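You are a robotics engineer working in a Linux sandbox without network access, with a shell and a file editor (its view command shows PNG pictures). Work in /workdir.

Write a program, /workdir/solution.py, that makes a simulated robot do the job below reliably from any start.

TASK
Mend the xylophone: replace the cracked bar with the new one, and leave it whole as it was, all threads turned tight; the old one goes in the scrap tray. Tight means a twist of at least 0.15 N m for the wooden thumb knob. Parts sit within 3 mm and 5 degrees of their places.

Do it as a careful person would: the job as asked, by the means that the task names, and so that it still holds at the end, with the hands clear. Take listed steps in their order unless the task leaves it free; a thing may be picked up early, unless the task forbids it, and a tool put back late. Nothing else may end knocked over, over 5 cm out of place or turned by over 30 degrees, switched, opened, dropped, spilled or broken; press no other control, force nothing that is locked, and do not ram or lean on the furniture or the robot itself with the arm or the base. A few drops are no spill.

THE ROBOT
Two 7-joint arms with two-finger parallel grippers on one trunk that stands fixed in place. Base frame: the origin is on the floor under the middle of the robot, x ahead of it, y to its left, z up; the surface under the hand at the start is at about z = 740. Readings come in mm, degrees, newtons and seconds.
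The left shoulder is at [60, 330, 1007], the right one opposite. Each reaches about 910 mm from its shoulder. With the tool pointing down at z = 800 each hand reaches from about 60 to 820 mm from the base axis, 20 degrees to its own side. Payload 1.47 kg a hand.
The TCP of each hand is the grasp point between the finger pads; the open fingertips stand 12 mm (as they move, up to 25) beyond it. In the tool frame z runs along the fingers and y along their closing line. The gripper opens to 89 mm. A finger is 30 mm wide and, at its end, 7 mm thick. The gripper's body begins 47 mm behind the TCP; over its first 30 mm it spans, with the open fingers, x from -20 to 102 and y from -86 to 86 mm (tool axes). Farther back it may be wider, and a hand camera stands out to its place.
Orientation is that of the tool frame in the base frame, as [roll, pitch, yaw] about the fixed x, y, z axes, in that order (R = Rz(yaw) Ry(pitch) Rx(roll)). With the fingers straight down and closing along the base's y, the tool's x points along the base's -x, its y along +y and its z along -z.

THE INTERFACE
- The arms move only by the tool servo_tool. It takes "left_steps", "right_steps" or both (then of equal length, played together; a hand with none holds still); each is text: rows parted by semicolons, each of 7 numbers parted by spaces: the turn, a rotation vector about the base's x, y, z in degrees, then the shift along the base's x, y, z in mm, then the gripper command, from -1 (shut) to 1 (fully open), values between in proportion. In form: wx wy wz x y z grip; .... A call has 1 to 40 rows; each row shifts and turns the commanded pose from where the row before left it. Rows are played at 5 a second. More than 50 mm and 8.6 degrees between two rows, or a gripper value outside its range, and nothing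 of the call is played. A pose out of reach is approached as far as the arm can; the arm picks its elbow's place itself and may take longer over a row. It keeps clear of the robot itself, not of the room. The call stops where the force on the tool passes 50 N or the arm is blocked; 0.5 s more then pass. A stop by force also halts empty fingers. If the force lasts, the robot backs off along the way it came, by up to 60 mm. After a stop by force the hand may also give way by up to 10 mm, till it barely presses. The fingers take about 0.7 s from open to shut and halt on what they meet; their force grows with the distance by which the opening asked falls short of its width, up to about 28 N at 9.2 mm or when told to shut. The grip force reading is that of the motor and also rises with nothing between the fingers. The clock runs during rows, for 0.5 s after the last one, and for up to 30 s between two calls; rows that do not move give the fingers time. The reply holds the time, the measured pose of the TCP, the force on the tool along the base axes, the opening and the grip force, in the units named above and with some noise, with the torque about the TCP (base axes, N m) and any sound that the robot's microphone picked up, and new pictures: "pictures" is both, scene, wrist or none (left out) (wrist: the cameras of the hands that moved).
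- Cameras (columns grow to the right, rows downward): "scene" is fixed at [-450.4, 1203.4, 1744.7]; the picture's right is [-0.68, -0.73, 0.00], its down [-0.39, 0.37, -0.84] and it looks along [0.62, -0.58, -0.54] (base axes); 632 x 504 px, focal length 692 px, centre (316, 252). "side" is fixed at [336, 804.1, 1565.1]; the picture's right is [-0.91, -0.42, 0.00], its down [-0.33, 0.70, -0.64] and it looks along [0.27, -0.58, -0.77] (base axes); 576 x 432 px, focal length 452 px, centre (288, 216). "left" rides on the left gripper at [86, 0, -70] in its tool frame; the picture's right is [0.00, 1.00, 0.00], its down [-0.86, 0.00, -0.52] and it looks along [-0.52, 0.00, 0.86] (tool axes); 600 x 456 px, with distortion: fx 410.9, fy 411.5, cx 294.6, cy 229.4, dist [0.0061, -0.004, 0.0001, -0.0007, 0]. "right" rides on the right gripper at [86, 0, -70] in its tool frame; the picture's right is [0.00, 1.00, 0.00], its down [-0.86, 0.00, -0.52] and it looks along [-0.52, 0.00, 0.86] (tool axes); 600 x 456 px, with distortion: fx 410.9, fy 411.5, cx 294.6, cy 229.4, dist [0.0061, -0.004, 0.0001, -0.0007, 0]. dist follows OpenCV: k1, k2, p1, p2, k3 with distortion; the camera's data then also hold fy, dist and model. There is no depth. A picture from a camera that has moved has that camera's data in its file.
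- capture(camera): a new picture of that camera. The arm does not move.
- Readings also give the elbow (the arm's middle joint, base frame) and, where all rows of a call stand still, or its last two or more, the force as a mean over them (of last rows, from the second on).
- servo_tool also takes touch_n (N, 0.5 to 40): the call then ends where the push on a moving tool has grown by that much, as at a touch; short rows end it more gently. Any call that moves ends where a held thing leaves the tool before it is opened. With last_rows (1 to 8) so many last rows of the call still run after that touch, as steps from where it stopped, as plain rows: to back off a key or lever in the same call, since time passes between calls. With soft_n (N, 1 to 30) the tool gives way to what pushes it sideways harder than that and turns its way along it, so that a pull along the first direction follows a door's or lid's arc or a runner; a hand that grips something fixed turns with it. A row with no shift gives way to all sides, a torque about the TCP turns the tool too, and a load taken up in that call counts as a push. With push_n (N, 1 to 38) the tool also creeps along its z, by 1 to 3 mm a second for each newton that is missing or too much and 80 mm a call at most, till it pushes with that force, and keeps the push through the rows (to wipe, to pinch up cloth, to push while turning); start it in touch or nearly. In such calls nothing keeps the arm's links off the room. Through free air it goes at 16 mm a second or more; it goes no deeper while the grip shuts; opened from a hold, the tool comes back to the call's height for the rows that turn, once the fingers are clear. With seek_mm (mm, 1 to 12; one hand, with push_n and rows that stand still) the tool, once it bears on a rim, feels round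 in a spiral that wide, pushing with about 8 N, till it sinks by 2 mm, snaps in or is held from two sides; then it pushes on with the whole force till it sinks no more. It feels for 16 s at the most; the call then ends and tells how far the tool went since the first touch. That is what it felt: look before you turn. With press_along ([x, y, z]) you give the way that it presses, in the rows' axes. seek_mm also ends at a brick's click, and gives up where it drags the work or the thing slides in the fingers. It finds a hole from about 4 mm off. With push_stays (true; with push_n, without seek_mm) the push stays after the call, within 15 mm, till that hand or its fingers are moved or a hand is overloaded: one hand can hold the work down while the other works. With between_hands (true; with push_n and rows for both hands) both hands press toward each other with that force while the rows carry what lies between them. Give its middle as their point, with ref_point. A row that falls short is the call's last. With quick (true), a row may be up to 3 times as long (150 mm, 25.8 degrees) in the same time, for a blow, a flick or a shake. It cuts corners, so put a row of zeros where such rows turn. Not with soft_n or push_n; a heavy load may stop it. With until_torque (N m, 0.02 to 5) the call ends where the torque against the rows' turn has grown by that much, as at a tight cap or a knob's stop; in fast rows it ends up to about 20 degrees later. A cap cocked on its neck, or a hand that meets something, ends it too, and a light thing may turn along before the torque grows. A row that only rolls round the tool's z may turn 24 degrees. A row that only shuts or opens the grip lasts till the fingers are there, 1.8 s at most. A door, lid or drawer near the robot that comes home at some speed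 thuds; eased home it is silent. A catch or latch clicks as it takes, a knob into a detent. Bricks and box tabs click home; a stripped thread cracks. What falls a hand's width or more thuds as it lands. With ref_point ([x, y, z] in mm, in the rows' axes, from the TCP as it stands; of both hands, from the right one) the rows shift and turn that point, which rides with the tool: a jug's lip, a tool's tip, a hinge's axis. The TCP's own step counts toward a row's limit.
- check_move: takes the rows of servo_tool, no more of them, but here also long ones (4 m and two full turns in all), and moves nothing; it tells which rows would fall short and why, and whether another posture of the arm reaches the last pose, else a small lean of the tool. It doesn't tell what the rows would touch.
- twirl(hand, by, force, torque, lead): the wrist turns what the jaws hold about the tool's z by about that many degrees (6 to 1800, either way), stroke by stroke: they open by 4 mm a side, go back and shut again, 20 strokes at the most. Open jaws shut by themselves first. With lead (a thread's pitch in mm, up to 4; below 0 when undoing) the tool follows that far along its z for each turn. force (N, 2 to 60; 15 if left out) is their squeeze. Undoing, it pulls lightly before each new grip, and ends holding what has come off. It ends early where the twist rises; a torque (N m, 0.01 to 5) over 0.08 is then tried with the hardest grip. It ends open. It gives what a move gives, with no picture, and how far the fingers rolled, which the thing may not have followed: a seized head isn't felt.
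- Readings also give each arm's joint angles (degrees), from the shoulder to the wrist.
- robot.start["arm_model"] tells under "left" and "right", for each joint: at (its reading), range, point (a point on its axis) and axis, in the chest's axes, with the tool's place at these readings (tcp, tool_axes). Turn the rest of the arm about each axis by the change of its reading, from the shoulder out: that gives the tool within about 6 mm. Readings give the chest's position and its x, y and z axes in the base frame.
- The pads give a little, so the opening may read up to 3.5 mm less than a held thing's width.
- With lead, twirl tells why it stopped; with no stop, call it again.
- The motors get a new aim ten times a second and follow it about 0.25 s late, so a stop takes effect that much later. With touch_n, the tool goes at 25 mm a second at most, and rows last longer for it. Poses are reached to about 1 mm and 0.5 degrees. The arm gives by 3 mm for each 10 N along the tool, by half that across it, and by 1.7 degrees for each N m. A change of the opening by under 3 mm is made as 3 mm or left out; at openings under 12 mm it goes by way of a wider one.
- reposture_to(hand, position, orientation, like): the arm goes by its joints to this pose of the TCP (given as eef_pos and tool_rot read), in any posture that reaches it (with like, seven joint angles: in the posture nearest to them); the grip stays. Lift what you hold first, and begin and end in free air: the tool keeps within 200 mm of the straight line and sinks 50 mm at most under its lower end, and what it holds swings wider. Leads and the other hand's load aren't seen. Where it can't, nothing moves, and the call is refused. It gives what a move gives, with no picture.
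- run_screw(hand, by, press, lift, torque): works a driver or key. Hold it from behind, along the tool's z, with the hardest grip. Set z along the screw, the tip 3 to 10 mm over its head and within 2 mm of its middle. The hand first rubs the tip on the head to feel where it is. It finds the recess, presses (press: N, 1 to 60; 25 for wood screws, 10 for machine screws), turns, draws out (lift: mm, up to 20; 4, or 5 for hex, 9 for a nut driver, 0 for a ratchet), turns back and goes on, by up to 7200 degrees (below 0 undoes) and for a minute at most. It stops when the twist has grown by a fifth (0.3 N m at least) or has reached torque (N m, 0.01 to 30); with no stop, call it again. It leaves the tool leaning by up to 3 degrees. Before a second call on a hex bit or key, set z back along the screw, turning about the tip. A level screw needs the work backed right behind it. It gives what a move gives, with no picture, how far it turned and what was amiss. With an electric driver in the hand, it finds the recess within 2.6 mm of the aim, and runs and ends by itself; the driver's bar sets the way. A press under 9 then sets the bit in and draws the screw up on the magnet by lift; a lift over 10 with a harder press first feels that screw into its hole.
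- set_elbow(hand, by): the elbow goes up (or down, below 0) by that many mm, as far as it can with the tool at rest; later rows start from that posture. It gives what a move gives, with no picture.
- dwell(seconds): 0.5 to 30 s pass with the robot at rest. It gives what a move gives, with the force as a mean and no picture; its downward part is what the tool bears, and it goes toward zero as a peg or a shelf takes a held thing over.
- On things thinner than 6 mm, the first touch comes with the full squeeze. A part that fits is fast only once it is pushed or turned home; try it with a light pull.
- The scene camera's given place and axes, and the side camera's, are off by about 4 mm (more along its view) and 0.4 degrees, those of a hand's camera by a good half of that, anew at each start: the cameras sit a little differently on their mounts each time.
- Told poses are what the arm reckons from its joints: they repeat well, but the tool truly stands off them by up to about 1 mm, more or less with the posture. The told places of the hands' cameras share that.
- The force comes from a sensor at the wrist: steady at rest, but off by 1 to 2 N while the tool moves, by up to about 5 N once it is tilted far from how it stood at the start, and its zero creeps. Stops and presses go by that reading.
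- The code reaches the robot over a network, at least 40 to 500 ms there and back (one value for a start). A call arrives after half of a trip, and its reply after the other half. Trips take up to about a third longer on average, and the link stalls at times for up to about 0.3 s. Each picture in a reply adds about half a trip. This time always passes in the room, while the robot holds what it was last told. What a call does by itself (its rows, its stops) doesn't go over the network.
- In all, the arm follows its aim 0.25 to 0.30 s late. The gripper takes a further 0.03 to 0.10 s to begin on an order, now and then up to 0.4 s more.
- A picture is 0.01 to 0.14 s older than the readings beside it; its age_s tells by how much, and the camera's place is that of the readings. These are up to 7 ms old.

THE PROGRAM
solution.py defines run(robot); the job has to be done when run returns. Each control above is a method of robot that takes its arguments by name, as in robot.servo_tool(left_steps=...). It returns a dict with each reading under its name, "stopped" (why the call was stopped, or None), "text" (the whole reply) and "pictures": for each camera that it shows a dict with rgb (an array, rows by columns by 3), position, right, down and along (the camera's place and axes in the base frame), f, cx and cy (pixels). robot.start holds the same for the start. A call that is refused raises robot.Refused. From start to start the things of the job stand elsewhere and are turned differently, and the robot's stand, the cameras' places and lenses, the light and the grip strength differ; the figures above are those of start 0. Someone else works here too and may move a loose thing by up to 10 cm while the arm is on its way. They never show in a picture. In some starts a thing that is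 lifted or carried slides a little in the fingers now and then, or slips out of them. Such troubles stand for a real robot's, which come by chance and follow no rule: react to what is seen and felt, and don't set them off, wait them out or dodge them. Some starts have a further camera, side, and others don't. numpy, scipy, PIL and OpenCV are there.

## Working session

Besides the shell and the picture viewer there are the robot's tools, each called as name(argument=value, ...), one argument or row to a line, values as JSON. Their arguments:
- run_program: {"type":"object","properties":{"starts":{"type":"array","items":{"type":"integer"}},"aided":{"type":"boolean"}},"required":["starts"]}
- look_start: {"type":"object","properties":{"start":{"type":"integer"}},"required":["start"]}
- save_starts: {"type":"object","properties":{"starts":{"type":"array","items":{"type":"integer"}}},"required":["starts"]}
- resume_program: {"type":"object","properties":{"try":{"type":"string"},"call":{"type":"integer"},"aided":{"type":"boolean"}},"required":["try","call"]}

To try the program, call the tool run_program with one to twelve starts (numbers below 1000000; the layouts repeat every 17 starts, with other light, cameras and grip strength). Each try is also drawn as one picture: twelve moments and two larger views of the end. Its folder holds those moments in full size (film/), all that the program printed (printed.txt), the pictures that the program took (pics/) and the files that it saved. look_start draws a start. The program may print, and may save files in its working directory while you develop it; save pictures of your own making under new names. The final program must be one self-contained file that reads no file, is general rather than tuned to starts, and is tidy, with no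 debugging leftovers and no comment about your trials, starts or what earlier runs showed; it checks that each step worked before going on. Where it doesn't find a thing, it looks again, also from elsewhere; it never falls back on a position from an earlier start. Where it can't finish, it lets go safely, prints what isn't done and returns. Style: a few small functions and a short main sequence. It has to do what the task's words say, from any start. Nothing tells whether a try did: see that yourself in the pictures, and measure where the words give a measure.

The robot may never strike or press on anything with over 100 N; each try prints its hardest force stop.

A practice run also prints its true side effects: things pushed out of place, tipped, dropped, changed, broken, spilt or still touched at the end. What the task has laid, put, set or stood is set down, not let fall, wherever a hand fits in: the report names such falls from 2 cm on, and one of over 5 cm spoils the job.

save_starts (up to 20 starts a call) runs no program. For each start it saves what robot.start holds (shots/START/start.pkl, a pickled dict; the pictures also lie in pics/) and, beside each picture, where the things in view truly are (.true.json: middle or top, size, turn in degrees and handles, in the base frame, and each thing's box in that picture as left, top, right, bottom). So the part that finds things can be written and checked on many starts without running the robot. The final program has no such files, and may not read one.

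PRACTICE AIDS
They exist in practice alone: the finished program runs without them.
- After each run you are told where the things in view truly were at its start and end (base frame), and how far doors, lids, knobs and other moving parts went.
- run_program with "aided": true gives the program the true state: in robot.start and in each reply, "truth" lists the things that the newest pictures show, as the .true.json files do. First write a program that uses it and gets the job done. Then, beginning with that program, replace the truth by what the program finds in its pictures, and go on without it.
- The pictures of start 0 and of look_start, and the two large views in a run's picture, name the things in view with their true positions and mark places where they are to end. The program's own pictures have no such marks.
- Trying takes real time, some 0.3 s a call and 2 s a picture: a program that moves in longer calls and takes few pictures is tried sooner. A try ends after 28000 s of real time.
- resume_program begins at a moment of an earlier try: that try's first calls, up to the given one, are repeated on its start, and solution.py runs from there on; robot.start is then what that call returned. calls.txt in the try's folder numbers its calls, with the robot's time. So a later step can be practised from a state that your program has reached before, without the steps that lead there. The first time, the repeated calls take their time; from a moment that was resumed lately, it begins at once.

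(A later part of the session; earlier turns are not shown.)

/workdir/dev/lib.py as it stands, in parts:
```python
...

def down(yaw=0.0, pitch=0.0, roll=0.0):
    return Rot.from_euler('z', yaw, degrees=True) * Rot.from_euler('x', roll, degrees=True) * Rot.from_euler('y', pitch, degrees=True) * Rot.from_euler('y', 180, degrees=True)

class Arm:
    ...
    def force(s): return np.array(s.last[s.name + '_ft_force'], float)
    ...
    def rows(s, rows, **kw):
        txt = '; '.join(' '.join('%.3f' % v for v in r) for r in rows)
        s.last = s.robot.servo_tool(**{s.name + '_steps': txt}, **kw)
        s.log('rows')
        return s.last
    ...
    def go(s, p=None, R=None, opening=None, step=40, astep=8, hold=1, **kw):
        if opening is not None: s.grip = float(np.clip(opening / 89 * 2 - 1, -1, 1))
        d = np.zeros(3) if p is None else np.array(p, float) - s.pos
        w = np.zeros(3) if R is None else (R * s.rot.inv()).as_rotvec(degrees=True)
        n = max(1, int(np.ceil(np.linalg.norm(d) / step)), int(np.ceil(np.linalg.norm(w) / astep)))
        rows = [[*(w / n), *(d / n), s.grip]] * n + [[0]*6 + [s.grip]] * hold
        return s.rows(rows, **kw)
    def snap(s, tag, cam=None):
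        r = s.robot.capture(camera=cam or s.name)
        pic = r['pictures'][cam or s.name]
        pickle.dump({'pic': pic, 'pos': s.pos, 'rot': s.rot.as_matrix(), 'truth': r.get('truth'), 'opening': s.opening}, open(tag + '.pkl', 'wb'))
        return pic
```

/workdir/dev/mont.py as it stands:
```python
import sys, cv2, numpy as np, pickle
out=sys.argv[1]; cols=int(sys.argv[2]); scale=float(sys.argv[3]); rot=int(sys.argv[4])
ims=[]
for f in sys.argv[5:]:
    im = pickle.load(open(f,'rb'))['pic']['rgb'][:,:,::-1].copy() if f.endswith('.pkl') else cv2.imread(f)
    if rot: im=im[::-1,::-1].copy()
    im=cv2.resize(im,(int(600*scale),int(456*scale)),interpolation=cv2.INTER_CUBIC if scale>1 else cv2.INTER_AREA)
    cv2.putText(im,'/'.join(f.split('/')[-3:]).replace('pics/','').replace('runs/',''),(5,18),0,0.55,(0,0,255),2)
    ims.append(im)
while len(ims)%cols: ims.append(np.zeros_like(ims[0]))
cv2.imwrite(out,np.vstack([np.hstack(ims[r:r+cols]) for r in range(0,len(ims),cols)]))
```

```bash
cd /workdir; cat > dev/e4.py <<'EOF'
def spin(A, deg, d=(0,0,0)):
    n = int(np.ceil(abs(deg) / 8))
    A.rows([[0, 0, deg / n, *(np.array(d) / n), A.grip]] * n + [[0] * 6 + [A.grip]])
def run(robot):
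    L = Arm(robot, 'left'); R = Arm(robot, 'right')
    T = {t['name']: t for t in robot.start['truth']}
    c = np.array(T['toy xylophone']['centre']); nb = np.array(T['new bar']['centre'])
    g = c + [0, -54, 0]
    spin(R, -180 * np.sign(R.last['right_joint angles'][6]) * -1, [c[0] - 60, c[1] - 330, 960] - R.pos)
    R.snap('r0')
    R.go([c[0] - 40, c[1] - 303, 880], down(180)); R.snap('r1')
    R.go([350, -400, 1000], down(180))
    L.last = R.last
    spin(L, -180 * np.sign(L.last['left_joint angles'][6]), [c[0] - 40, c[1] + 60, 980] - L.pos)
    L.snap('l0')
    L.go([g[0] - 20, g[1], 900], down(180)); L.snap('l1')
    L.go([g[0] - 20, g[1], 850], down(180)); L.snap('l2')
    L.go([g[0] - 20, g[1], 850], down(270)); L.snap('l3')
    L.go([g[0] - 20, g[1], 850], down(180))
    L.go([g[0] - 20, g[1], 850], down(90)); L.snap('l4')
    L.go([g[0] - 20, g[1], 900], down(180))
    L.go([nb[0], nb[1], 900], down(180)); L.snap('n0')
    L.go([nb[0], nb[1], 830], down(T['new bar']['yaw'] + 270), opening=48); L.snap('n1')
EOF
cat dev/lib.py dev/e4.py > solution.py
```

```text
(no output)
```

run_program(
  starts=[1,2,3,9,13,11],
  aided=true,
)

```text
start 1: the program ran to its end; ended at 43 s after 21 calls; force stops 0; side effects: none; picture: runs/005_start1/film.png
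truly, at the start (base frame, mm): toy xylophone middle [676.0, 78.0, 765.0], turned -90.0 degrees; red bar middle [676.0, 186.0, 776.0], turned -90.0 degrees; orange bar middle [676.0, 132.0, 776.0], turned -90.0 degrees; yellow bar middle [676.0, 78.0, 776.0], turned -90.0 degrees; new bar middle [668.0, 365.0, 758.0], turned -100.0 degrees; blue bar middle [676.0, -30.0, 776.0], turned -90.0 degrees; wooden thumb knob middle [626.0, 186.0, 790.0], turned -90.0 degrees; wooden thumb knob middle [726.0, 186.0, 790.0], turned -90.0 degrees; wooden thumb knob middle [629.0, 132.0, 790.0], turned -90.0 degrees; wooden thumb knob middle [723.0, 132.0, 790.0], turned -90.0 degrees; wooden thumb knob middle [632.0, 78.0, 790.0], turned -90.0 degrees; wooden thumb knob middle [719.0, 78.0, 790.0], turned -90.0 degrees; wooden thumb knob middle [636.0, 24.0, 790.0], turned -90.0 degrees; wooden thumb knob middle [716.0, 24.0, 790.0], turned -90.0 degrees; wooden thumb knob middle [639.0, -30.0, 790.0], turned -90.0 degrees; wooden thumb knob middle [713.0, -30.0, 790.0], turned -90.0 degrees
truly, at the end (base frame, mm): toy xylophone middle [676.0, 78.0, 765.0], turned -90.0 degrees; red bar middle [676.0, 186.0, 776.0], turned -90.0 degrees; orange bar middle [676.0, 132.0, 776.0], turned -90.0 degrees; yellow bar middle [676.0, 78.0, 776.0], turned -90.0 degrees; new bar middle [668.0, 365.0, 758.0], turned -100.0 degrees; blue bar middle [676.0, -30.0, 776.0], turned -90.0 degrees; wooden thumb knob middle [626.0, 186.0, 790.0], turned -90.0 degrees; wooden thumb knob middle [726.0, 186.0, 790.0], turned -90.0 degrees; wooden thumb knob middle [629.0, 132.0, 790.0], turned -90.0 degrees; wooden thumb knob middle [723.0, 132.0, 790.0], turned -90.0 degrees; wooden thumb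 knob middle [632.0, 78.0, 790.0], turned -90.0 degrees; wooden thumb knob middle [719.0, 78.0, 790.0], turned -90.0 degrees; wooden thumb knob middle [636.0, 24.0, 790.0], turned -90.0 degrees; wooden thumb knob middle [716.0, 24.0, 790.0], turned -90.0 degrees; wooden thumb knob middle [639.0, -30.0, 790.0], turned -90.0 degrees; wooden thumb knob middle [713.0, -30.0, 790.0], turned -90.0 degrees
rows right t 5.5 pos [ 616.2 -252.2  960. ] rot [-179.9, 0.1, -0.1] F [ 0.1 -0.1  0. ] T [0.03 0.01 0.  ] open 88.8 gf 0.1 J [46.9, 24.5, -47.3, 94.5, 19.1, 69.5, -4.5] stop None {}
rows right t 7.7 pos [ 635.5 -223.9  879.4] rot [-179.9, 0.1, 0.0] F [ 0.   0.1 -0.1] T [-0.01  0.02  0.01] open 88.8 gf 0.1 J [45.1, 34.3, -43.4, 94.5, 26.2, 61.9, -5.9] stop None {}
rows right t 11.1 pos [ 350.9 -400.4  999.7] rot [179.8, -0.4, -0.1] F [ 0.1  0.1 -0.3] T [-0.01  0.02  0.01] open 88.8 gf 0.1 J [38.5, -48.6, -38.8, 141.5, -28.7, 80.8, 15.4] stop None {}
rows left t 16.8 pos [636.9 139.2 978.5] rot [-179.8, 0.1, -0.1] F [-0.2  0.1 -0.1] T [-0.01 -0.03  0.  ] open 88.8 gf 0.1 J [42.5, 31.2, -33.9, 77.7, 17.1, 76.4, 8.4] stop None {}
rows left t 19.3 pos [655.3  23.3 900.4] rot [179.7, 0.1, -0.2] F [0.1 0.2 0.4] T [-0.03  0.    0.  ] open 88.8 gf 0.0 J [43.9, 48.2, -29.7, 62.3, 22.8, 74.7, 16.6] stop None {}
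rows left t 21.3 pos [655.9  24.2 849.9] rot [-179.8, 0.0, 0.3] F [-0.1  0.   0. ] T [ 0.01 -0.02  0.  ] open 88.8 gf 0.0 J [44.3, 50.6, -28.7, 66.6, 23.3, 68.4, 16.4] stop None {}
rows left t 25.4 pos [656.3  24.3 849.9] rot [179.9, -0.1, 90.0] F [-0.1 -0.5  0.2] T [ 0.07 -0.01 -0.01] open 88.8 gf 0.0 J [51.6, 55.0, -42.9, 65.8, 35.8, 71.8, 100.8] stop None {}
rows left t 29.4 pos [656.4  24.2 849.8] rot [-179.7, -0.3, 0.1] F [-0.3 -0.1 -0.1] T [ 0.01 -0.05  0.  ] open 88.8 gf 0.1 J [44.1, 50.3, -28.0, 67.0, 22.6, 67.8, 16.5] stop None {}
rows left t 32.9 pos [656.4  24.2 849.8] rot [179.8, 0.3, -90.3] F [ 0.  -0.1 -0.1] T [0.01 0.01 0.  ] open 88.8 gf 0.0 J [35.7, 48.2, -13.9, 66.6, 11.0, 66.7, -68.4] stop None {}
rows left t 36.9 pos [656.   24.4 900.6] rot [179.7, -0.1, -0.1] F [ 0.1  0.4 -0.3] T [-0.05  0.01 -0.01] open 88.8 gf 0.2 J [43.9, 48.1, -29.8, 62.5, 22.8, 74.5, 16.5] stop None {}
rows left t 40.0 pos [667.8 364.8 899.5] rot [-179.7, 0.1, 0.1] F [-0.2  0.   0. ] T [ 0.   -0.03  0.  ] open 88.8 gf 0.1 J [23.7, 35.2, -35.6, 86.1, 21.3, 65.7, -15.7] stop None {}
rows left t 42.0 pos [667.2 364.4 829.6] rot [-179.9, -0.2, -9.9] F [ 0.1  0.1 -0.2] T [-0.01  0.01  0.  ] open 48.4 gf 0.1 J [22.4, 39.5, -32.6, 91.0, 24.2, 56.5, -27.7] stop None {}

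start 2: the program ran to its end; ended at 36 s after 21 calls; force stops 0; side effects: none; picture: runs/005_start2/film.png
truly, at the start (base frame, mm): toy xylophone middle [605.0, 7.0, 765.0], turned -90.0 degrees; red bar middle [605.0, 115.0, 776.0], turned -90.0 degrees; orange bar middle [605.0, 61.0, 776.0], turned -90.0 degrees; yellow bar middle [605.0, 7.0, 776.0], turned -90.0 degrees; new bar middle [602.0, 309.0, 758.0], turned -101.0 degrees; blue bar middle [605.0, -101.0, 776.0], turned -90.0 degrees; wooden thumb knob middle [555.0, 115.0, 790.0], turned -90.0 degrees; wooden thumb knob middle [655.0, 115.0, 790.0], turned -90.0 degrees; wooden thumb knob middle [559.0, 61.0, 790.0], turned -90.0 degrees; wooden thumb knob middle [652.0, 61.0, 790.0], turned -90.0 degrees; wooden thumb knob middle [562.0, 7.0, 790.0], turned -90.0 degrees; wooden thumb knob middle [649.0, 7.0, 790.0], turned -90.0 degrees; wooden thumb knob middle [565.0, -47.0, 790.0], turned -90.0 degrees; wooden thumb knob middle [646.0, -47.0, 790.0], turned -90.0 degrees; wooden thumb knob middle [568.0, -101.0, 790.0], turned -90.0 degrees; wooden thumb knob middle [643.0, -101.0, 790.0], turned -90.0 degrees
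truly, at the end (base frame, mm): toy xylophone middle [605.0, 7.0, 765.0], turned -90.0 degrees; red bar middle [605.0, 115.0, 776.0], turned -90.0 degrees; orange bar middle [605.0, 61.0, 776.0], turned -90.0 degrees; yellow bar middle [605.0, 7.0, 776.0], turned -90.0 degrees; new bar middle [602.0, 309.0, 758.0], turned -101.0 degrees; blue bar middle [605.0, -101.0, 776.0], turned -90.0 degrees; wooden thumb knob middle [555.0, 115.0, 790.0], turned -90.0 degrees; wooden thumb knob middle [655.0, 115.0, 790.0], turned -90.0 degrees; wooden thumb knob middle [559.0, 61.0, 790.0], turned -90.0 degrees; wooden thumb knob middle [652.0, 61.0, 790.0], turned -90.0 degrees; wooden thumb knob middle [562.0, 7.0, 790.0], turned -90.0 degrees; wooden thumb knob middle [649.0, 7.0, 790.0], turned -90.0 degrees; wooden thumb knob middle [565.0, -47.0, 790.0], turned -90.0 degrees; wooden thumb knob middle [646.0, -47.0, 790.0], turned -90.0 degrees; wooden thumb knob middle [643.0, -101.0, 790.0], turned -90.0 degrees; cracked bar middle [605.0, -47.0, 776.0], turned -90.0 degrees
rows right t 5.4 pos [ 545.1 -324.   959.7] rot [179.9, 0.1, -0.3] F [0.1 0.2 0. ] T [-0.02  0.02 -0.01] open 88.8 gf 0.1 J [62.0, 7.6, -63.7, 113.9, 7.5, 63.0, -4.6] stop None {}
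rows right t 7.0 pos [ 565.2 -296.   879.6] rot [180.0, 0.0, 0.2] F [ 0.1 -0.2  0.6] T [0.03 0.   0.  ] open 88.8 gf 0.0 J [54.5, 20.9, -54.7, 115.6, 21.2, 54.0, -11.4] stop None {}
rows right t 9.3 pos [ 349.4 -400.5 1000.4] rot [-180.0, -0.2, 0.0] F [0.  0.3 0.4] T [-0.02  0.01  0.  ] open 88.8 gf 0.0 J [40.0, -49.6, -39.7, 141.2, -29.4, 81.9, 16.2] stop None {}
rows left t 14.8 pos [564.4  66.8 978.9] rot [179.9, 0.2, -0.1] F [ 0.   0.1 -0.2] T [-0.01  0.01 -0.01] open 88.8 gf 0.1 J [48.5, 20.6, -25.3, 90.3, 9.3, 71.3, 21.4] stop None {}
rows left t 16.7 pos [585.3 -47.2 900.3] rot [179.9, -0.1, 0.0] F [ 0.4 -0.1  0. ] T [0.02 0.05 0.  ] open 88.8 gf 0.2 J [48.9, 40.0, -19.8, 73.2, 13.6, 68.9, 28.5] stop None {}
rows left t 18.0 pos [584.7 -46.4 850.7] rot [179.9, -0.1, 0.0] F [ 0.3  0.1 -0.1] T [-0.02  0.04 -0.01] open 88.8 gf 0.0 J [48.7, 42.5, -18.8, 77.4, 14.3, 62.3, 27.9] stop None {}
rows left t 21.3 pos [585.  -48.1 849.3] rot [-179.6, -0.1, 90.3] F [ 0.  -0.2 -0.2] T [0.03 0.   0.  ] open 88.8 gf 0.0 J [58.8, 47.1, -34.8, 75.5, 27.4, 66.1, 111.7] stop None {}
rows left t 24.7 pos [585.2 -46.8 850.3] rot [180.0, 0.0, -0.1] F [ 0.  -0.1 -0.2] T [ 0.01 -0.01  0.  ] open 88.8 gf 0.1 J [48.8, 42.7, -19.0, 77.1, 14.4, 62.5, 27.8] stop None {}
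rows left t 27.9 pos [585.4 -46.6 850.5] rot [-179.9, 0.1, -90.2] F [ 0.2 -0.3 -0.3] T [0.04 0.02 0.  ] open 88.8 gf 0.0 J [37.7, 41.2, -2.9, 77.4, 2.0, 61.4, -55.6] stop None {}
rows left t 31.2 pos [584.7 -46.6 900.2] rot [179.8, -0.2, 0.2] F [ 0.3 -0.2  0. ] T [ 0.04  0.03 -0.01] open 88.8 gf 0.0 J [48.9, 39.7, -19.7, 73.8, 13.5, 68.4, 28.7] stop None {}
rows left t 34.0 pos [601.3 308.8 899.7] rot [179.9, 0.3, 0.1] F [ 0.3 -0.1  0. ] T [0.01 0.05 0.  ] open 88.8 gf 0.0 J [28.8, 19.9, -29.8, 105.6, 11.6, 57.7, -5.7] stop None {}
rows left t 35.9 pos [602.  308.8 829.7] rot [-180.0, -0.1, -11.0] F [ 0.2  0.  -0.1] T [-0.01  0.03 -0.01] open 48.5 gf 0.0 J [27.1, 25.9, -27.3, 109.7, 15.6, 47.9, -19.4] stop None {}

start 3: the program ran to its end; ended at 41 s after 21 calls; force stops 0; side effects: none; picture: runs/005_start3/film.png
truly, at the start (base frame, mm): toy xylophone middle [638.0, 117.0, 765.0], turned -98.0 degrees; red bar middle [652.0, 224.0, 776.0], turned -98.0 degrees; orange bar middle [645.0, 171.0, 776.0], turned -98.0 degrees; yellow bar middle [638.0, 117.0, 776.0], turned -98.0 degrees; new bar middle [640.0, 405.0, 758.0], turned -94.0 degrees; blue bar middle [623.0, 10.0, 776.0], turned -98.0 degrees; wooden thumb knob middle [603.0, 231.0, 790.0], turned -98.0 degrees; wooden thumb knob middle [701.0, 217.0, 790.0], turned -98.0 degrees; wooden thumb knob middle [599.0, 177.0, 790.0], turned -98.0 degrees; wooden thumb knob middle [691.0, 164.0, 790.0], turned -98.0 degrees; wooden thumb knob middle [594.0, 123.0, 790.0], turned -98.0 degrees; wooden thumb knob middle [681.0, 111.0, 790.0], turned -98.0 degrees; wooden thumb knob middle [590.0, 69.0, 790.0], turned -98.0 degrees; wooden thumb knob middle [670.0, 58.0, 790.0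], turned -98.0 degrees; wooden thumb knob middle [586.0, 15.0, 790.0], turned -98.0 degrees; wooden thumb knob middle [660.0, 5.0, 790.0], turned -98.0 degrees
truly, at the end (base frame, mm): toy xylophone middle [638.0, 117.0, 765.0], turned -98.0 degrees; red bar middle [652.0, 224.0, 776.0], turned -98.0 degrees; orange bar middle [645.0, 171.0, 776.0], turned -98.0 degrees; yellow bar middle [638.0, 117.0, 776.0], turned -98.0 degrees; new bar middle [640.0, 405.0, 758.0], turned -94.0 degrees; blue bar middle [623.0, 10.0, 776.0], turned -98.0 degrees; wooden thumb knob middle [603.0, 231.0, 790.0], turned -98.0 degrees; wooden thumb knob middle [701.0, 217.0, 790.0], turned -98.0 degrees; wooden thumb knob middle [599.0, 177.0, 790.0], turned -98.0 degrees; wooden thumb knob middle [691.0, 164.0, 790.0], turned -98.0 degrees; wooden thumb knob middle [594.0, 123.0, 790.0], turned -98.0 degrees; wooden thumb knob middle [681.0, 111.0, 790.0], turned -98.0 degrees; wooden thumb knob middle [590.0, 69.0, 790.0], turned -98.0 degrees; wooden thumb knob middle [670.0, 58.0, 790.0], turned -98.0 degrees; wooden thumb knob middle [586.0, 15.0, 790.0], turned -98.0 degrees; wooden thumb knob middle [660.0, 5.0, 790.0], turned -98.0 degrees
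rows right t 5.5 pos [ 577.5 -212.2  959.8] rot [-179.9, 0.0, 0.1] F [-0.1 -0.1  0.7] T [ 0.01 -0.01  0.  ] open 88.7 gf 0.0 J [24.7, 12.2, -13.1, 103.3, 3.2, 64.8, 10.4] stop None {}
rows right t 7.6 pos [ 597.2 -186.   879.3] rot [-179.9, 0.1, 0.2] F [0.3 0.5 0.4] T [-0.08  0.05  0.  ] open 88.7 gf 0.2 J [24.9, 21.8, -11.3, 103.8, 5.2, 55.0, 11.2] stop None {}
rows right t 10.9 pos [ 349.7 -400.4 1000.7] rot [179.8, -0.1, -0.2] F [0.  0.5 0.5] T [-0.07  0.01  0.  ] open 88.7 gf 0.1 J [13.9, -38.9, -21.8, 142.6, -14.2, 74.6, 0.6] stop None {}
rows left t 16.5 pos [597.5 176.5 981.3] rot [179.9, 0.2, 0.0] F [-0.1  0.3 -0.1] T [-0.04 -0.01  0.  ] open 88.7 gf 0.0 J [55.3, 23.2, -48.0, 92.5, 18.1, 72.4, 4.0] stop None {}
rows left t 18.8 pos [618.   61.9 899.3] rot [-179.8, 0.0, 0.0] F [0.  0.2 0. ] T [-0.03  0.    0.  ] open 88.7 gf 0.1 J [55.1, 39.3, -41.1, 82.4, 26.4, 68.3, 10.7] stop None {}
rows left t 20.7 pos [618.   63.6 850.7] rot [-179.9, -0.1, 0.0] F [ 0.4  0.2 -0.2] T [-0.02  0.07  0.  ] open 88.7 gf 0.1 J [55.4, 42.4, -40.4, 86.2, 29.4, 62.3, 8.6] stop None {}
rows left t 24.6 pos [618.2  62.  849.9] rot [179.7, -0.1, 90.1] F [-0.1  0.  -0.3] T [ 0.01 -0.01  0.  ] open 88.7 gf 0.2 J [63.6, 49.1, -54.0, 85.1, 41.5, 67.0, 92.8] stop None {}
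rows left t 28.5 pos [617.8  63.2 849.9] rot [-179.9, 0.0, 0.0] F [-0.2  0.5  0.1] T [-0.07 -0.02  0.01] open 88.7 gf 0.1 J [54.8, 42.3, -39.6, 86.0, 28.9, 62.3, 9.0] stop None {}
rows left t 32.0 pos [617.6  63.6 849. ] rot [-180.0, 0.1, -90.1] F [0.2 0.4 0. ] T [-0.05  0.03  0.01] open 88.7 gf 0.1 J [44.2, 37.7, -24.3, 87.1, 16.9, 58.9, -74.5] stop None {}
rows left t 35.9 pos [617.8  62.9 899.7] rot [179.9, -0.3, 0.3] F [-0.1  0.4 -0.2] T [-0.05 -0.01  0.  ] open 88.7 gf 0.1 J [54.8, 38.5, -40.3, 83.2, 25.8, 67.4, 11.1] stop None {}
rows left t 38.8 pos [640.5 404.3 900.1] rot [-179.9, 0.3, 0.0] F [-0.3  0.2  0. ] T [-0.01 -0.04  0.01] open 88.7 gf 0.1 J [29.7, 34.2, -47.1, 92.7, 26.8, 65.3, -24.0] stop None {}
rows left t 40.6 pos [640.1 405.  830. ] rot [179.9, -0.3, -4.2] F [-0.1  0.1 -0.1] T [-0.02 -0.02  0.01] open 48.4 gf 0.0 J [27.0, 38.4, -42.0, 97.5, 30.4, 55.8, -30.5] stop None {}

start 9: the program ran to its end; ended at 37 s after 21 calls; force stops 0; side effects: none; picture: runs/005_start9/film.png
truly, at the start (base frame, mm): toy xylophone middle [641.0, 113.0, 765.0], turned -90.0 degrees; red bar middle [641.0, 221.0, 776.0], turned -90.0 degrees; orange bar middle [641.0, 167.0, 776.0], turned -90.0 degrees; yellow bar middle [641.0, 113.0, 776.0], turned -90.0 degrees; new bar middle [636.0, 413.0, 758.0], turned -62.0 degrees; blue bar middle [641.0, 5.0, 776.0], turned -90.0 degrees; wooden thumb knob middle [591.0, 221.0, 790.0], turned -90.0 degrees; wooden thumb knob middle [690.0, 221.0, 790.0], turned -90.0 degrees; wooden thumb knob middle [594.0, 167.0, 790.0], turned -90.0 degrees; wooden thumb knob middle [687.0, 167.0, 790.0], turned -90.0 degrees; wooden thumb knob middle [597.0, 113.0, 790.0], turned -90.0 degrees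; wooden thumb knob middle [684.0, 113.0, 790.0], turned -90.0 degrees; wooden thumb knob middle [600.0, 59.0, 790.0], turned -90.0 degrees; wooden thumb knob middle [681.0, 59.0, 790.0], turned -90.0 degrees; wooden thumb knob middle [603.0, 5.0, 790.0], turned -90.0 degrees; wooden thumb knob middle [678.0, 5.0, 790.0], turned -90.0 degrees
truly, at the end (base frame, mm): toy xylophone middle [641.0, 113.0, 765.0], turned -90.0 degrees; red bar middle [641.0, 221.0, 776.0], turned -90.0 degrees; orange bar middle [641.0, 167.0, 776.0], turned -90.0 degrees; yellow bar middle [641.0, 113.0, 776.0], turned -90.0 degrees; new bar middle [636.0, 413.0, 758.0], turned -62.0 degrees; blue bar middle [641.0, 5.0, 776.0], turned -90.0 degrees; wooden thumb knob middle [591.0, 221.0, 790.0], turned -90.0 degrees; wooden thumb knob middle [690.0, 221.0, 790.0], turned -90.0 degrees; wooden thumb knob middle [594.0, 167.0, 790.0], turned -90.0 degrees; wooden thumb knob middle [687.0, 167.0, 790.0], turned -90.0 degrees; wooden thumb knob middle [597.0, 113.0, 790.0], turned -90.0 degrees; wooden thumb knob middle [684.0, 113.0, 790.0], turned -90.0 degrees; wooden thumb knob middle [600.0, 59.0, 790.0], turned -90.0 degrees; wooden thumb knob middle [681.0, 59.0, 790.0], turned -90.0 degrees; wooden thumb knob middle [603.0, 5.0, 790.0], turned -90.0 degrees; wooden thumb knob middle [678.0, 5.0, 790.0], turned -90.0 degrees
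rows right t 5.4 pos [ 581.7 -217.5  960.3] rot [-180.0, 0.1, 0.0] F [-0.1 -0.2  0.2] T [ 0.03 -0.02  0.  ] open 88.9 gf 0.0 J [52.5, 17.1, -45.5, 102.1, 13.3, 66.4, 2.8] stop None {}
rows right t 7.1 pos [ 600.8 -189.9  879.4] rot [-180.0, 0.1, 0.1] F [0.  0.  0.2] T [-0.01  0.   -0.01] open 88.9 gf 0.0 J [50.1, 28.0, -41.5, 102.3, 21.5, 58.1, 0.2] stop None {}
rows right t 9.9 pos [ 349.5 -399.2 1000.5] rot [-180.0, -0.1, 0.0] F [-0.1 -0.3 -0.1] T [0.03 0.   0.  ] open 88.9 gf 0.0 J [37.5, -48.0, -38.1, 141.4, -27.7, 80.8, 14.6] stop None {}
rows left t 15.4 pos [602.1 173.8 980.7] rot [-179.9, 0.2, 0.3] F [ 0.1 -0.1  0.1] T [0.02 0.01 0.  ] open 88.9 gf 0.1 J [40.6, 20.2, -29.5, 91.4, 10.2, 71.3, 9.7] stop None {}
rows left t 17.4 pos [620.8  59.1 899.3] rot [-179.9, -0.2, -0.3] F [0.2 0.  0.2] T [0.01 0.02 0.01] open 88.9 gf 0.0 J [43.0, 35.1, -23.3, 82.3, 14.3, 65.4, 17.3] stop None {}
rows left t 18.8 pos [620.5  59.5 850.5] rot [179.8, 0.1, 0.2] F [ 0.1 -0.1  0.1] T [0.02 0.01 0.01] open 88.9 gf 0.0 J [42.3, 38.1, -22.0, 85.6, 15.8, 59.4, 16.7] stop None {}
rows left t 22.2 pos [620.8  59.5 850.3] rot [-179.9, 0.1, 89.9] F [ 0.1 -0.2  0.3] T [0.04 0.01 0.  ] open 88.9 gf 0.0 J [54.8, 43.3, -40.0, 84.5, 29.8, 63.1, 98.8] stop None {}
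rows left t 25.7 pos [620.5  59.2 850.8] rot [-179.9, 0.0, 0.0] F [-0.1  0.   0.1] T [ 0.   -0.03  0.  ] open 88.9 gf 0.1 J [42.5, 38.1, -22.1, 85.5, 15.5, 59.4, 16.8] stop None {}
rows left t 28.9 pos [621.2  59.2 849.4] rot [-180.0, -0.1, -90.1] F [ 0.1 -0.1 -0.1] T [0.01 0.   0.01] open 88.9 gf 0.0 J [30.0, 36.4, -5.5, 85.8, 4.0, 58.0, -66.7] stop None {}
rows left t 32.4 pos [621.2  59.7 900.1] rot [179.7, 0.0, 0.4] F [0.2 0.  0. ] T [0.   0.01 0.  ] open 88.9 gf 0.0 J [42.2, 35.0, -22.5, 82.1, 14.3, 65.6, 17.9] stop None {}
rows left t 35.2 pos [635.8 412.2 900. ] rot [-179.8, 0.0, -0.4] F [-0.1 -0.2  0. ] T [ 0.03 -0.02  0.01] open 88.9 gf 0.0 J [18.3, 28.2, -32.1, 95.0, 16.4, 61.5, -18.9] stop None {}
rows left t 37.0 pos [635.8 413.8 829.8] rot [-179.9, -0.1, 28.2] F [ 0.2 -0.3  0. ] T [0.04 0.01 0.01] open 48.3 gf 0.0 J [20.2, 34.9, -34.0, 98.7, 23.2, 53.5, 5.2] stop None {}

start 13: the program ran to its end; ended at 39 s after 21 calls; force stops 0; side effects: none; picture: runs/005_start13/film.png
truly, at the start (base frame, mm): toy xylophone middle [711.0, 184.0, 765.0], turned -90.0 degrees; red bar middle [711.0, 292.0, 776.0], turned -90.0 degrees; orange bar middle [711.0, 238.0, 776.0], turned -90.0 degrees; yellow bar middle [711.0, 184.0, 776.0], turned -90.0 degrees; new bar middle [710.0, 469.0, 758.0], turned -100.0 degrees; blue bar middle [711.0, 76.0, 776.0], turned -90.0 degrees; wooden thumb knob middle [662.0, 292.0, 790.0], turned -90.0 degrees; wooden thumb knob middle [761.0, 292.0, 790.0], turned -90.0 degrees; wooden thumb knob middle [665.0, 238.0, 790.0], turned -90.0 degrees; wooden thumb knob middle [758.0, 238.0, 790.0], turned -90.0 degrees; wooden thumb knob middle [668.0, 184.0, 790.0], turned -90.0 degrees; wooden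 thumb knob middle [755.0, 184.0, 790.0], turned -90.0 degrees; wooden thumb knob middle [671.0, 130.0, 790.0], turned -90.0 degrees; wooden thumb knob middle [752.0, 130.0, 790.0], turned -90.0 degrees; wooden thumb knob middle [674.0, 76.0, 790.0], turned -90.0 degrees; wooden thumb knob middle [749.0, 76.0, 790.0], turned -90.0 degrees
truly, at the end (base frame, mm): toy xylophone middle [711.0, 184.0, 765.0], turned -90.0 degrees; red bar middle [711.0, 292.0, 776.0], turned -90.0 degrees; orange bar middle [711.0, 238.0, 776.0], turned -90.0 degrees; yellow bar middle [711.0, 184.0, 776.0], turned -90.0 degrees; new bar middle [710.0, 469.0, 758.0], turned -100.0 degrees; blue bar middle [711.0, 76.0, 776.0], turned -90.0 degrees; wooden thumb knob middle [662.0, 292.0, 790.0], turned -90.0 degrees; wooden thumb knob middle [761.0, 292.0, 790.0], turned -90.0 degrees; wooden thumb knob middle [665.0, 238.0, 790.0], turned -90.0 degrees; wooden thumb knob middle [758.0, 238.0, 790.0], turned -90.0 degrees; wooden thumb knob middle [668.0, 184.0, 790.0], turned -90.0 degrees; wooden thumb knob middle [755.0, 184.0, 790.0], turned -90.0 degrees; wooden thumb knob middle [671.0, 130.0, 790.0], turned -90.0 degrees; wooden thumb knob middle [752.0, 130.0, 790.0], turned -90.0 degrees; wooden thumb knob middle [674.0, 76.0, 790.0], turned -90.0 degrees; wooden thumb knob middle [749.0, 76.0, 790.0], turned -90.0 degrees
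rows right t 5.5 pos [ 651.  -145.1  960.7] rot [179.8, 0.2, 0.0] F [0.2 0.1 0.2] T [-0.02  0.02 -0.01] open 88.7 gf 0.2 J [26.0, 30.9, -12.0, 76.3, 6.2, 73.6, 13.9] stop None {}
rows right t 7.3 pos [ 670.8 -118.5  879.7] rot [180.0, 0.0, 0.0] F [ 0.  -0.1  0.1] T [ 0.02 -0.01  0.  ] open 88.7 gf 0.2 J [27.5, 40.2, -12.3, 75.1, 8.7, 65.7, 14.4] stop None {}
rows right t 10.8 pos [ 350.3 -400.7 1000. ] rot [-179.9, 0.0, 0.0] F [-0.1 -0.1 -0.1] T [ 0.01 -0.02  0.  ] open 88.7 gf 0.0 J [15.3, -39.0, -23.0, 142.5, -14.7, 74.6, 1.0] stop None {}
rows left t 16.3 pos [670.3 244.5 980.1] rot [179.4, 0.1, 0.0] F [0.  0.  0.1] T [ 0.   -0.01  0.  ] open 88.7 gf 0.1 J [46.8, 45.3, -64.6, 72.8, 40.7, 85.4, -13.2] stop None {}
rows left t 18.3 pos [691.2 130.1 899.7] rot [180.0, 0.0, 0.0] F [0.1 0.1 0.2] T [-0.02  0.    0.  ] open 88.7 gf 0.0 J [48.1, 56.3, -58.0, 64.2, 45.5, 81.0, -2.5] stop None {}
rows left t 19.9 pos [690.6 130.1 849.9] rot [180.0, 0.0, 0.0] F [0.  0.  0.4] T [-0.01  0.   -0.01] open 88.7 gf 0.1 J [49.6, 59.6, -57.6, 68.5, 48.7, 75.8, -4.5] stop None {}
rows left t 23.5 pos [690.6 129.6 850.1] rot [-179.9, -0.1, 89.8] F [-0.1  0.2  0.3] T [-0.03 -0.01  0.  ] open 88.7 gf 0.0 J [52.5, 65.1, -67.2, 67.4, 57.8, 80.7, 82.7] stop None {}
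rows left t 27.1 pos [690.9 130.  850.2] rot [-179.8, 0.1, 0.3] F [ 0.2 -0.3  0.1] T [0.05 0.02 0.  ] open 88.7 gf 0.1 J [49.3, 59.5, -57.1, 68.1, 48.1, 75.9, -3.8] stop None {}
rows left t 30.4 pos [690.5 129.6 850.1] rot [-180.0, -0.2, -90.3] F [0.  0.1 0.3] T [-0.01  0.    0.  ] open 88.7 gf 0.0 J [43.9, 53.5, -44.2, 69.5, 36.6, 70.8, -90.2] stop None {}
rows left t 33.9 pos [690.8 129.7 900.2] rot [179.9, 0.0, 0.4] F [-0.1  0.2  0.2] T [-0.02 -0.02  0.  ] open 88.7 gf 0.1 J [48.2, 56.3, -58.1, 64.3, 45.7, 81.1, -2.1] stop None {}
rows left t 36.7 pos [709.5 469.5 900.4] rot [179.8, 0.3, -0.2] F [0.1 0.1 0.1] T [0.   0.01 0.01] open 88.7 gf 0.1 J [17.2, 57.0, -57.6, 62.2, 45.7, 82.2, -31.9] stop None {}
rows left t 38.2 pos [709.5 468.4 829.5] rot [-179.9, -0.3, -10.0] F [0.  0.1 0.3] T [ 0.   -0.01  0.  ] open 48.4 gf 0.1 J [19.3, 60.6, -55.4, 69.1, 48.6, 73.1, -44.1] stop None {}

start 11: the program ran to its end; ended at 36 s after 21 calls; force stops 0; side effects: none; picture: runs/005_start11/film.png
truly, at the start (base frame, mm): toy xylophone middle [535.0, 78.0, 765.0], turned -90.0 degrees; red bar middle [535.0, 186.0, 776.0], turned -90.0 degrees; orange bar middle [535.0, 132.0, 776.0], turned -90.0 degrees; yellow bar middle [535.0, 78.0, 776.0], turned -90.0 degrees; new bar middle [526.0, 366.0, 758.0], turned -82.0 degrees; blue bar middle [535.0, -30.0, 776.0], turned -90.0 degrees; wooden thumb knob middle [485.0, 186.0, 790.0], turned -90.0 degrees; wooden thumb knob middle [584.0, 186.0, 790.0], turned -90.0 degrees; wooden thumb knob middle [488.0, 132.0, 790.0], turned -90.0 degrees; wooden thumb knob middle [581.0, 132.0, 790.0], turned -90.0 degrees; wooden thumb knob middle [491.0, 78.0, 790.0], turned -90.0 degrees; wooden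 thumb knob middle [578.0, 78.0, 790.0], turned -90.0 degrees; wooden thumb knob middle [494.0, 24.0, 790.0], turned -90.0 degrees; wooden thumb knob middle [575.0, 24.0, 790.0], turned -90.0 degrees; wooden thumb knob middle [497.0, -30.0, 790.0], turned -90.0 degrees; wooden thumb knob middle [572.0, -30.0, 790.0], turned -90.0 degrees
truly, at the end (base frame, mm): toy xylophone middle [535.0, 78.0, 765.0], turned -90.0 degrees; red bar middle [535.0, 186.0, 776.0], turned -90.0 degrees; orange bar middle [535.0, 132.0, 776.0], turned -90.0 degrees; yellow bar middle [535.0, 78.0, 776.0], turned -90.0 degrees; new bar middle [526.0, 366.0, 758.0], turned -82.0 degrees; blue bar middle [535.0, -30.0, 776.0], turned -90.0 degrees; wooden thumb knob middle [485.0, 186.0, 790.0], turned -90.0 degrees; wooden thumb knob middle [584.0, 186.0, 790.0], turned -90.0 degrees; wooden thumb knob middle [488.0, 132.0, 790.0], turned -90.0 degrees; wooden thumb knob middle [581.0, 132.0, 790.0], turned -90.0 degrees; wooden thumb knob middle [491.0, 78.0, 790.0], turned -90.0 degrees; wooden thumb knob middle [578.0, 78.0, 790.0], turned -90.0 degrees; wooden thumb knob middle [494.0, 24.0, 790.0], turned -90.0 degrees; wooden thumb knob middle [575.0, 24.0, 790.0], turned -90.0 degrees; wooden thumb knob middle [497.0, -30.0, 790.0], turned -90.0 degrees; wooden thumb knob middle [572.0, -30.0, 790.0], turned -90.0 degrees
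rows right t 5.4 pos [ 475.6 -251.3  959.6] rot [179.8, 0.1, -0.1] F [0.1 0.  0.1] T [0.01 0.02 0.  ] open 88.8 gf 0.1 J [55.8, -11.3, -42.7, 127.0, -8.8, 61.8, 18.0] stop None {}
rows right t 7.0 pos [ 495.2 -224.9  880.5] rot [179.8, 0.1, 0.0] F [-0.1 -0.1  0.2] T [ 0.01 -0.01  0.  ] open 88.8 gf 0.1 J [56.4, 3.4, -43.1, 129.2, 2.9, 48.5, 11.5] stop None {}
rows right t 9.4 pos [ 349.9 -399.8 1000.5] rot [-179.6, -0.1, -0.1] F [0.1 0.  0.1] T [0.01 0.02 0.  ] open 88.8 gf 0.1 J [36.8, -47.7, -38.0, 141.4, -27.1, 80.4, 14.0] stop None {}
rows left t 14.9 pos [494.5 137.8 980.1] rot [179.9, 0.1, 0.2] F [ 0.2  0.1 -0.2] T [-0.03  0.02  0.01] open 88.8 gf 0.1 J [40.6, 0.6, -16.8, 114.1, 0.3, 65.4, 23.8] stop None {}
rows left t 16.7 pos [514.3  23.7 900.2] rot [-179.8, -0.1, 0.1] F [ 0.2  0.  -0.1] T [0.   0.04 0.  ] open 88.8 gf 0.0 J [47.9, 19.1, -15.4, 104.5, 5.6, 57.3, 30.3] stop None {}
rows left t 18.1 pos [515.4  23.8 850.2] rot [179.9, 0.0, -0.4] F [ 0.   0.4 -0.3] T [-0.06  0.    0.01] open 88.8 gf 0.0 J [46.8, 23.1, -14.2, 107.5, 7.3, 50.3, 28.5] stop None {}
rows left t 21.5 pos [515.3  23.5 850.3] rot [-179.9, 0.0, 90.4] F [ 0.1  0.2 -0.4] T [-0.03  0.02  0.  ] open 88.8 gf 0.0 J [60.5, 25.6, -29.8, 106.9, 15.9, 51.7, 113.5] stop None {}
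rows left t 24.9 pos [515.3  24.  850. ] rot [179.9, -0.1, -0.2] F [ 0.   0.3 -0.4] T [-0.04  0.    0.01] open 88.8 gf 0.0 J [46.0, 23.0, -13.3, 107.6, 6.8, 50.1, 29.1] stop None {}
rows left t 28.1 pos [514.8  24.3 850.1] rot [-179.7, 0.3, -89.9] F [-0.1  0.  -0.3] T [ 0.   -0.01  0.01] open 88.8 gf 0.0 J [34.4, 22.3, -0.4, 107.8, -0.3, 49.8, -55.6] stop None {}
rows left t 31.5 pos [514.8  23.7 901.3] rot [179.7, -0.1, 0.2] F [-0.2  0.2 -0.6] T [-0.04 -0.02  0.  ] open 88.8 gf 0.2 J [44.4, 18.6, -11.7, 104.6, 4.7, 57.0, 30.9] stop None {}
rows left t 34.4 pos [525.7 366.8 899.8] rot [179.8, -0.1, -0.1] F [ 0.   0.  -0.3] T [-0.01  0.    0.  ] open 88.8 gf 0.0 J [20.9, 4.5, -25.9, 123.8, 2.8, 52.1, -6.8] stop None {}
rows left t 35.8 pos [525.7 365.5 829.6] rot [-179.7, 0.1, 7.7] F [ 0.   0.3 -0.5] T [-0.05  0.    0.01] open 47.2 gf 0.1 J [25.8, 12.9, -30.5, 127.7, 9.4, 41.6, -3.5] stop None {}
```

```bash
cd /workdir; ls runs
```

```text
002_start0
003_start0
004_start0
005_start1
005_start11
005_start13
005_start2
005_start3
005_start9
```

```bash
cd /workdir; R=runs/005_start3; Q=runs/005_start9; python3 dev/mont.py dev/a.jpg 3 1 0 $R/r0.pkl $R/r1.pkl $R/l0.pkl $R/l1.pkl $R/l2.pkl $R/l3.pkl $Q/l4.pkl $Q/n0.pkl $Q/n1.pkl
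```

```text
(no output)
```

View /workdir/dev/a.jpg

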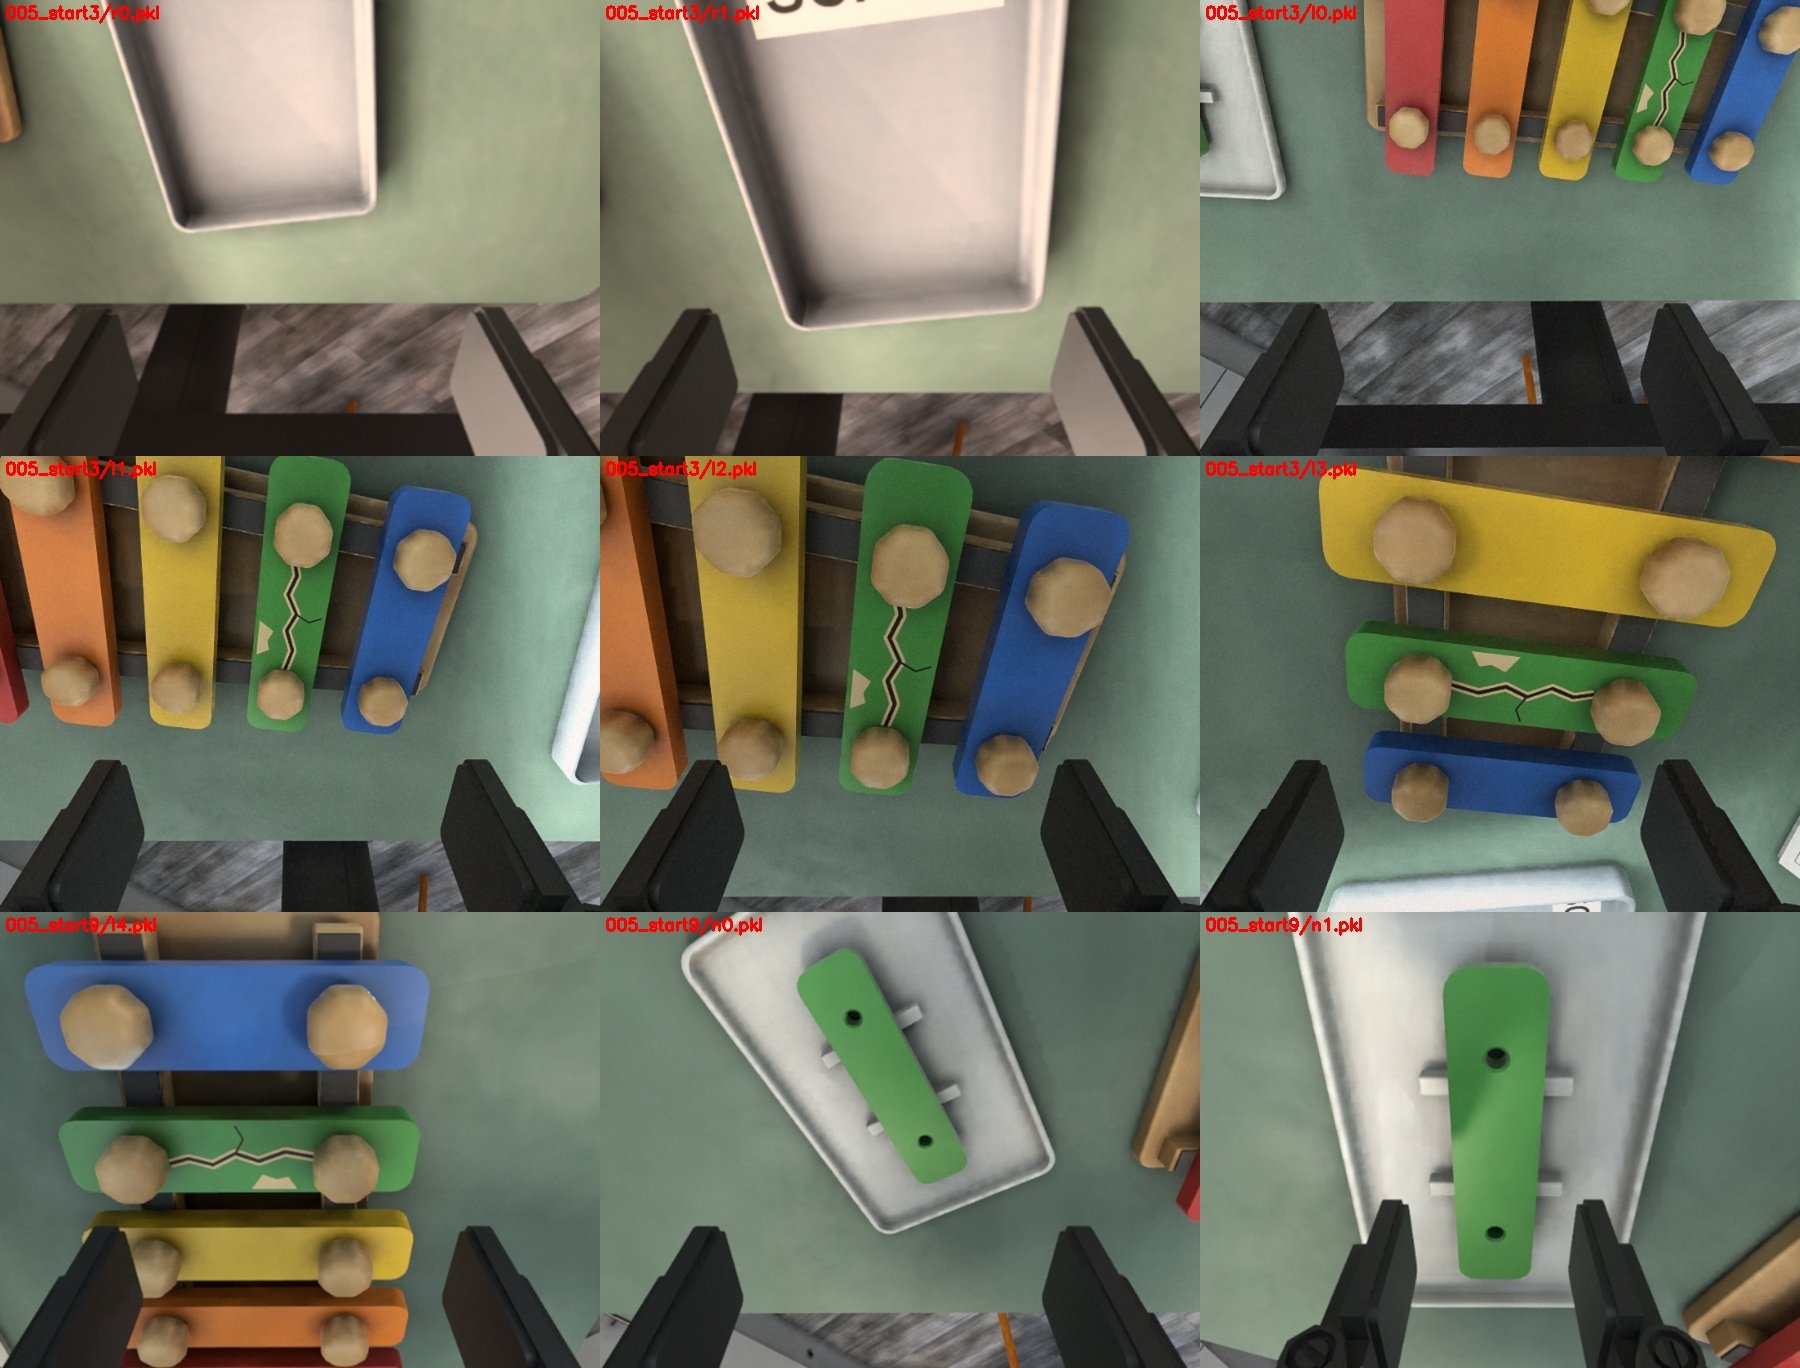

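```bash
cd /workdir; python3 - <<'EOF'
s=open('dev/lib.py').read()
s=s.replace("def down(","_log = open('log.txt', 'w')\ndef print(*a):\n    _log.write(' '.join(str(x) for x in a) + '\\n'); _log.flush()\n\ndef down(",1)
s+='''
def spin(A, deg, d=(0,0,0), per=8, hold=1, **kw):
    n = int(np.ceil(abs(deg) / per))
    return A.rows([[0, 0, deg / n, *(np.array(d) / n), A.grip]] * n + [[0] * 6 + [A.grip]] * hold, **kw)
def jaw(A, mm):
    A.grip = float(np.clip(mm / 89 * 2 - 1, -1, 1)); A.rows([[0] * 6 + [A.grip]])
def tr(robot, y=None):
    r = robot.capture(camera='side')
    out = [(t['name'][:6], t['centre'], t['yaw'], t['tilt'], t['foot_top_z']) for t in r.get('truth') or [] if (y is None or abs(t['centre'][1]-y)<25 or 'xylo' in t['name'] or 'crack' in t['name'] or 'new' in t['name'] or t['centre'][2] < 770)]
    print('TRUTH', out); return out
'''
open('dev/lib.py','w').write(s)
EOF
cat > dev/e5.py <<'EOF'
def run(robot):
    L = Arm(robot, 'left'); R = Arm(robot, 'right')
    R.go([350, -400, 1000], down(0))
    L.last = R.last
    spin(L, -180 * np.sign(L.last['left_joint angles'][6]), [600, 201, 950] - L.pos)
    L.go([600.4, 201, 830], down(180), opening=35)
    for i in range(4): L.go([600.4, 201, 830], down(180))
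    for i in range(3): L.rows([[0,0,0,0,0,0,L.grip]])
    for i in range(4): L.rows([[0,0,0,0,0.3,0,L.grip]])
    for i in range(4): L.rows([[0,0,0,0,0,-0.3,L.grip]])
    L.go([600.4, 201, 809], down(180))
    try:
        spin(L, -135, per=23)
    except robot.Refused as e:
        print(e); spin(L, -135)
    jaw(L, 0)
    for i in range(8): spin(L, 2)
    tr(robot, 201)
    try:
        spin(L, 254, (0, 0, 0.7), per=23)
    except robot.Refused as e:
        print(e); spin(L, 254, per=23)
    tr(robot, 201)
    for k in range(10):
        p = L.pos
        L.rows([[0,0,0,0,0,0.7,L.grip], [0]*6+[L.grip], [0]*6+[L.grip]])
        if L.force[2] > -0.8:
            L.rows([[0,0,0,0,0,0.7,L.grip], [0]*6+[L.grip], [0]*6+[L.grip]])
            if L.force[2] > -0.8:
                L.rows([[0,0,0,0,0,1.5,L.grip], [0]*6+[L.grip], [0]*6+[L.grip]])
                if L.force[2] > -0.8: break
        L.go([600.4, 201, 809 + 0.75 * (k + 1)], down(180 + 135))
        jaw(L, 35); spin(L, -270, per=23); jaw(L, 0); spin(L, 270, per=23)
        tr(robot, 201)
    tr(robot, 201)
EOF
cat dev/lib.py dev/e5.py > solution.py
```

```text
(no output)
```

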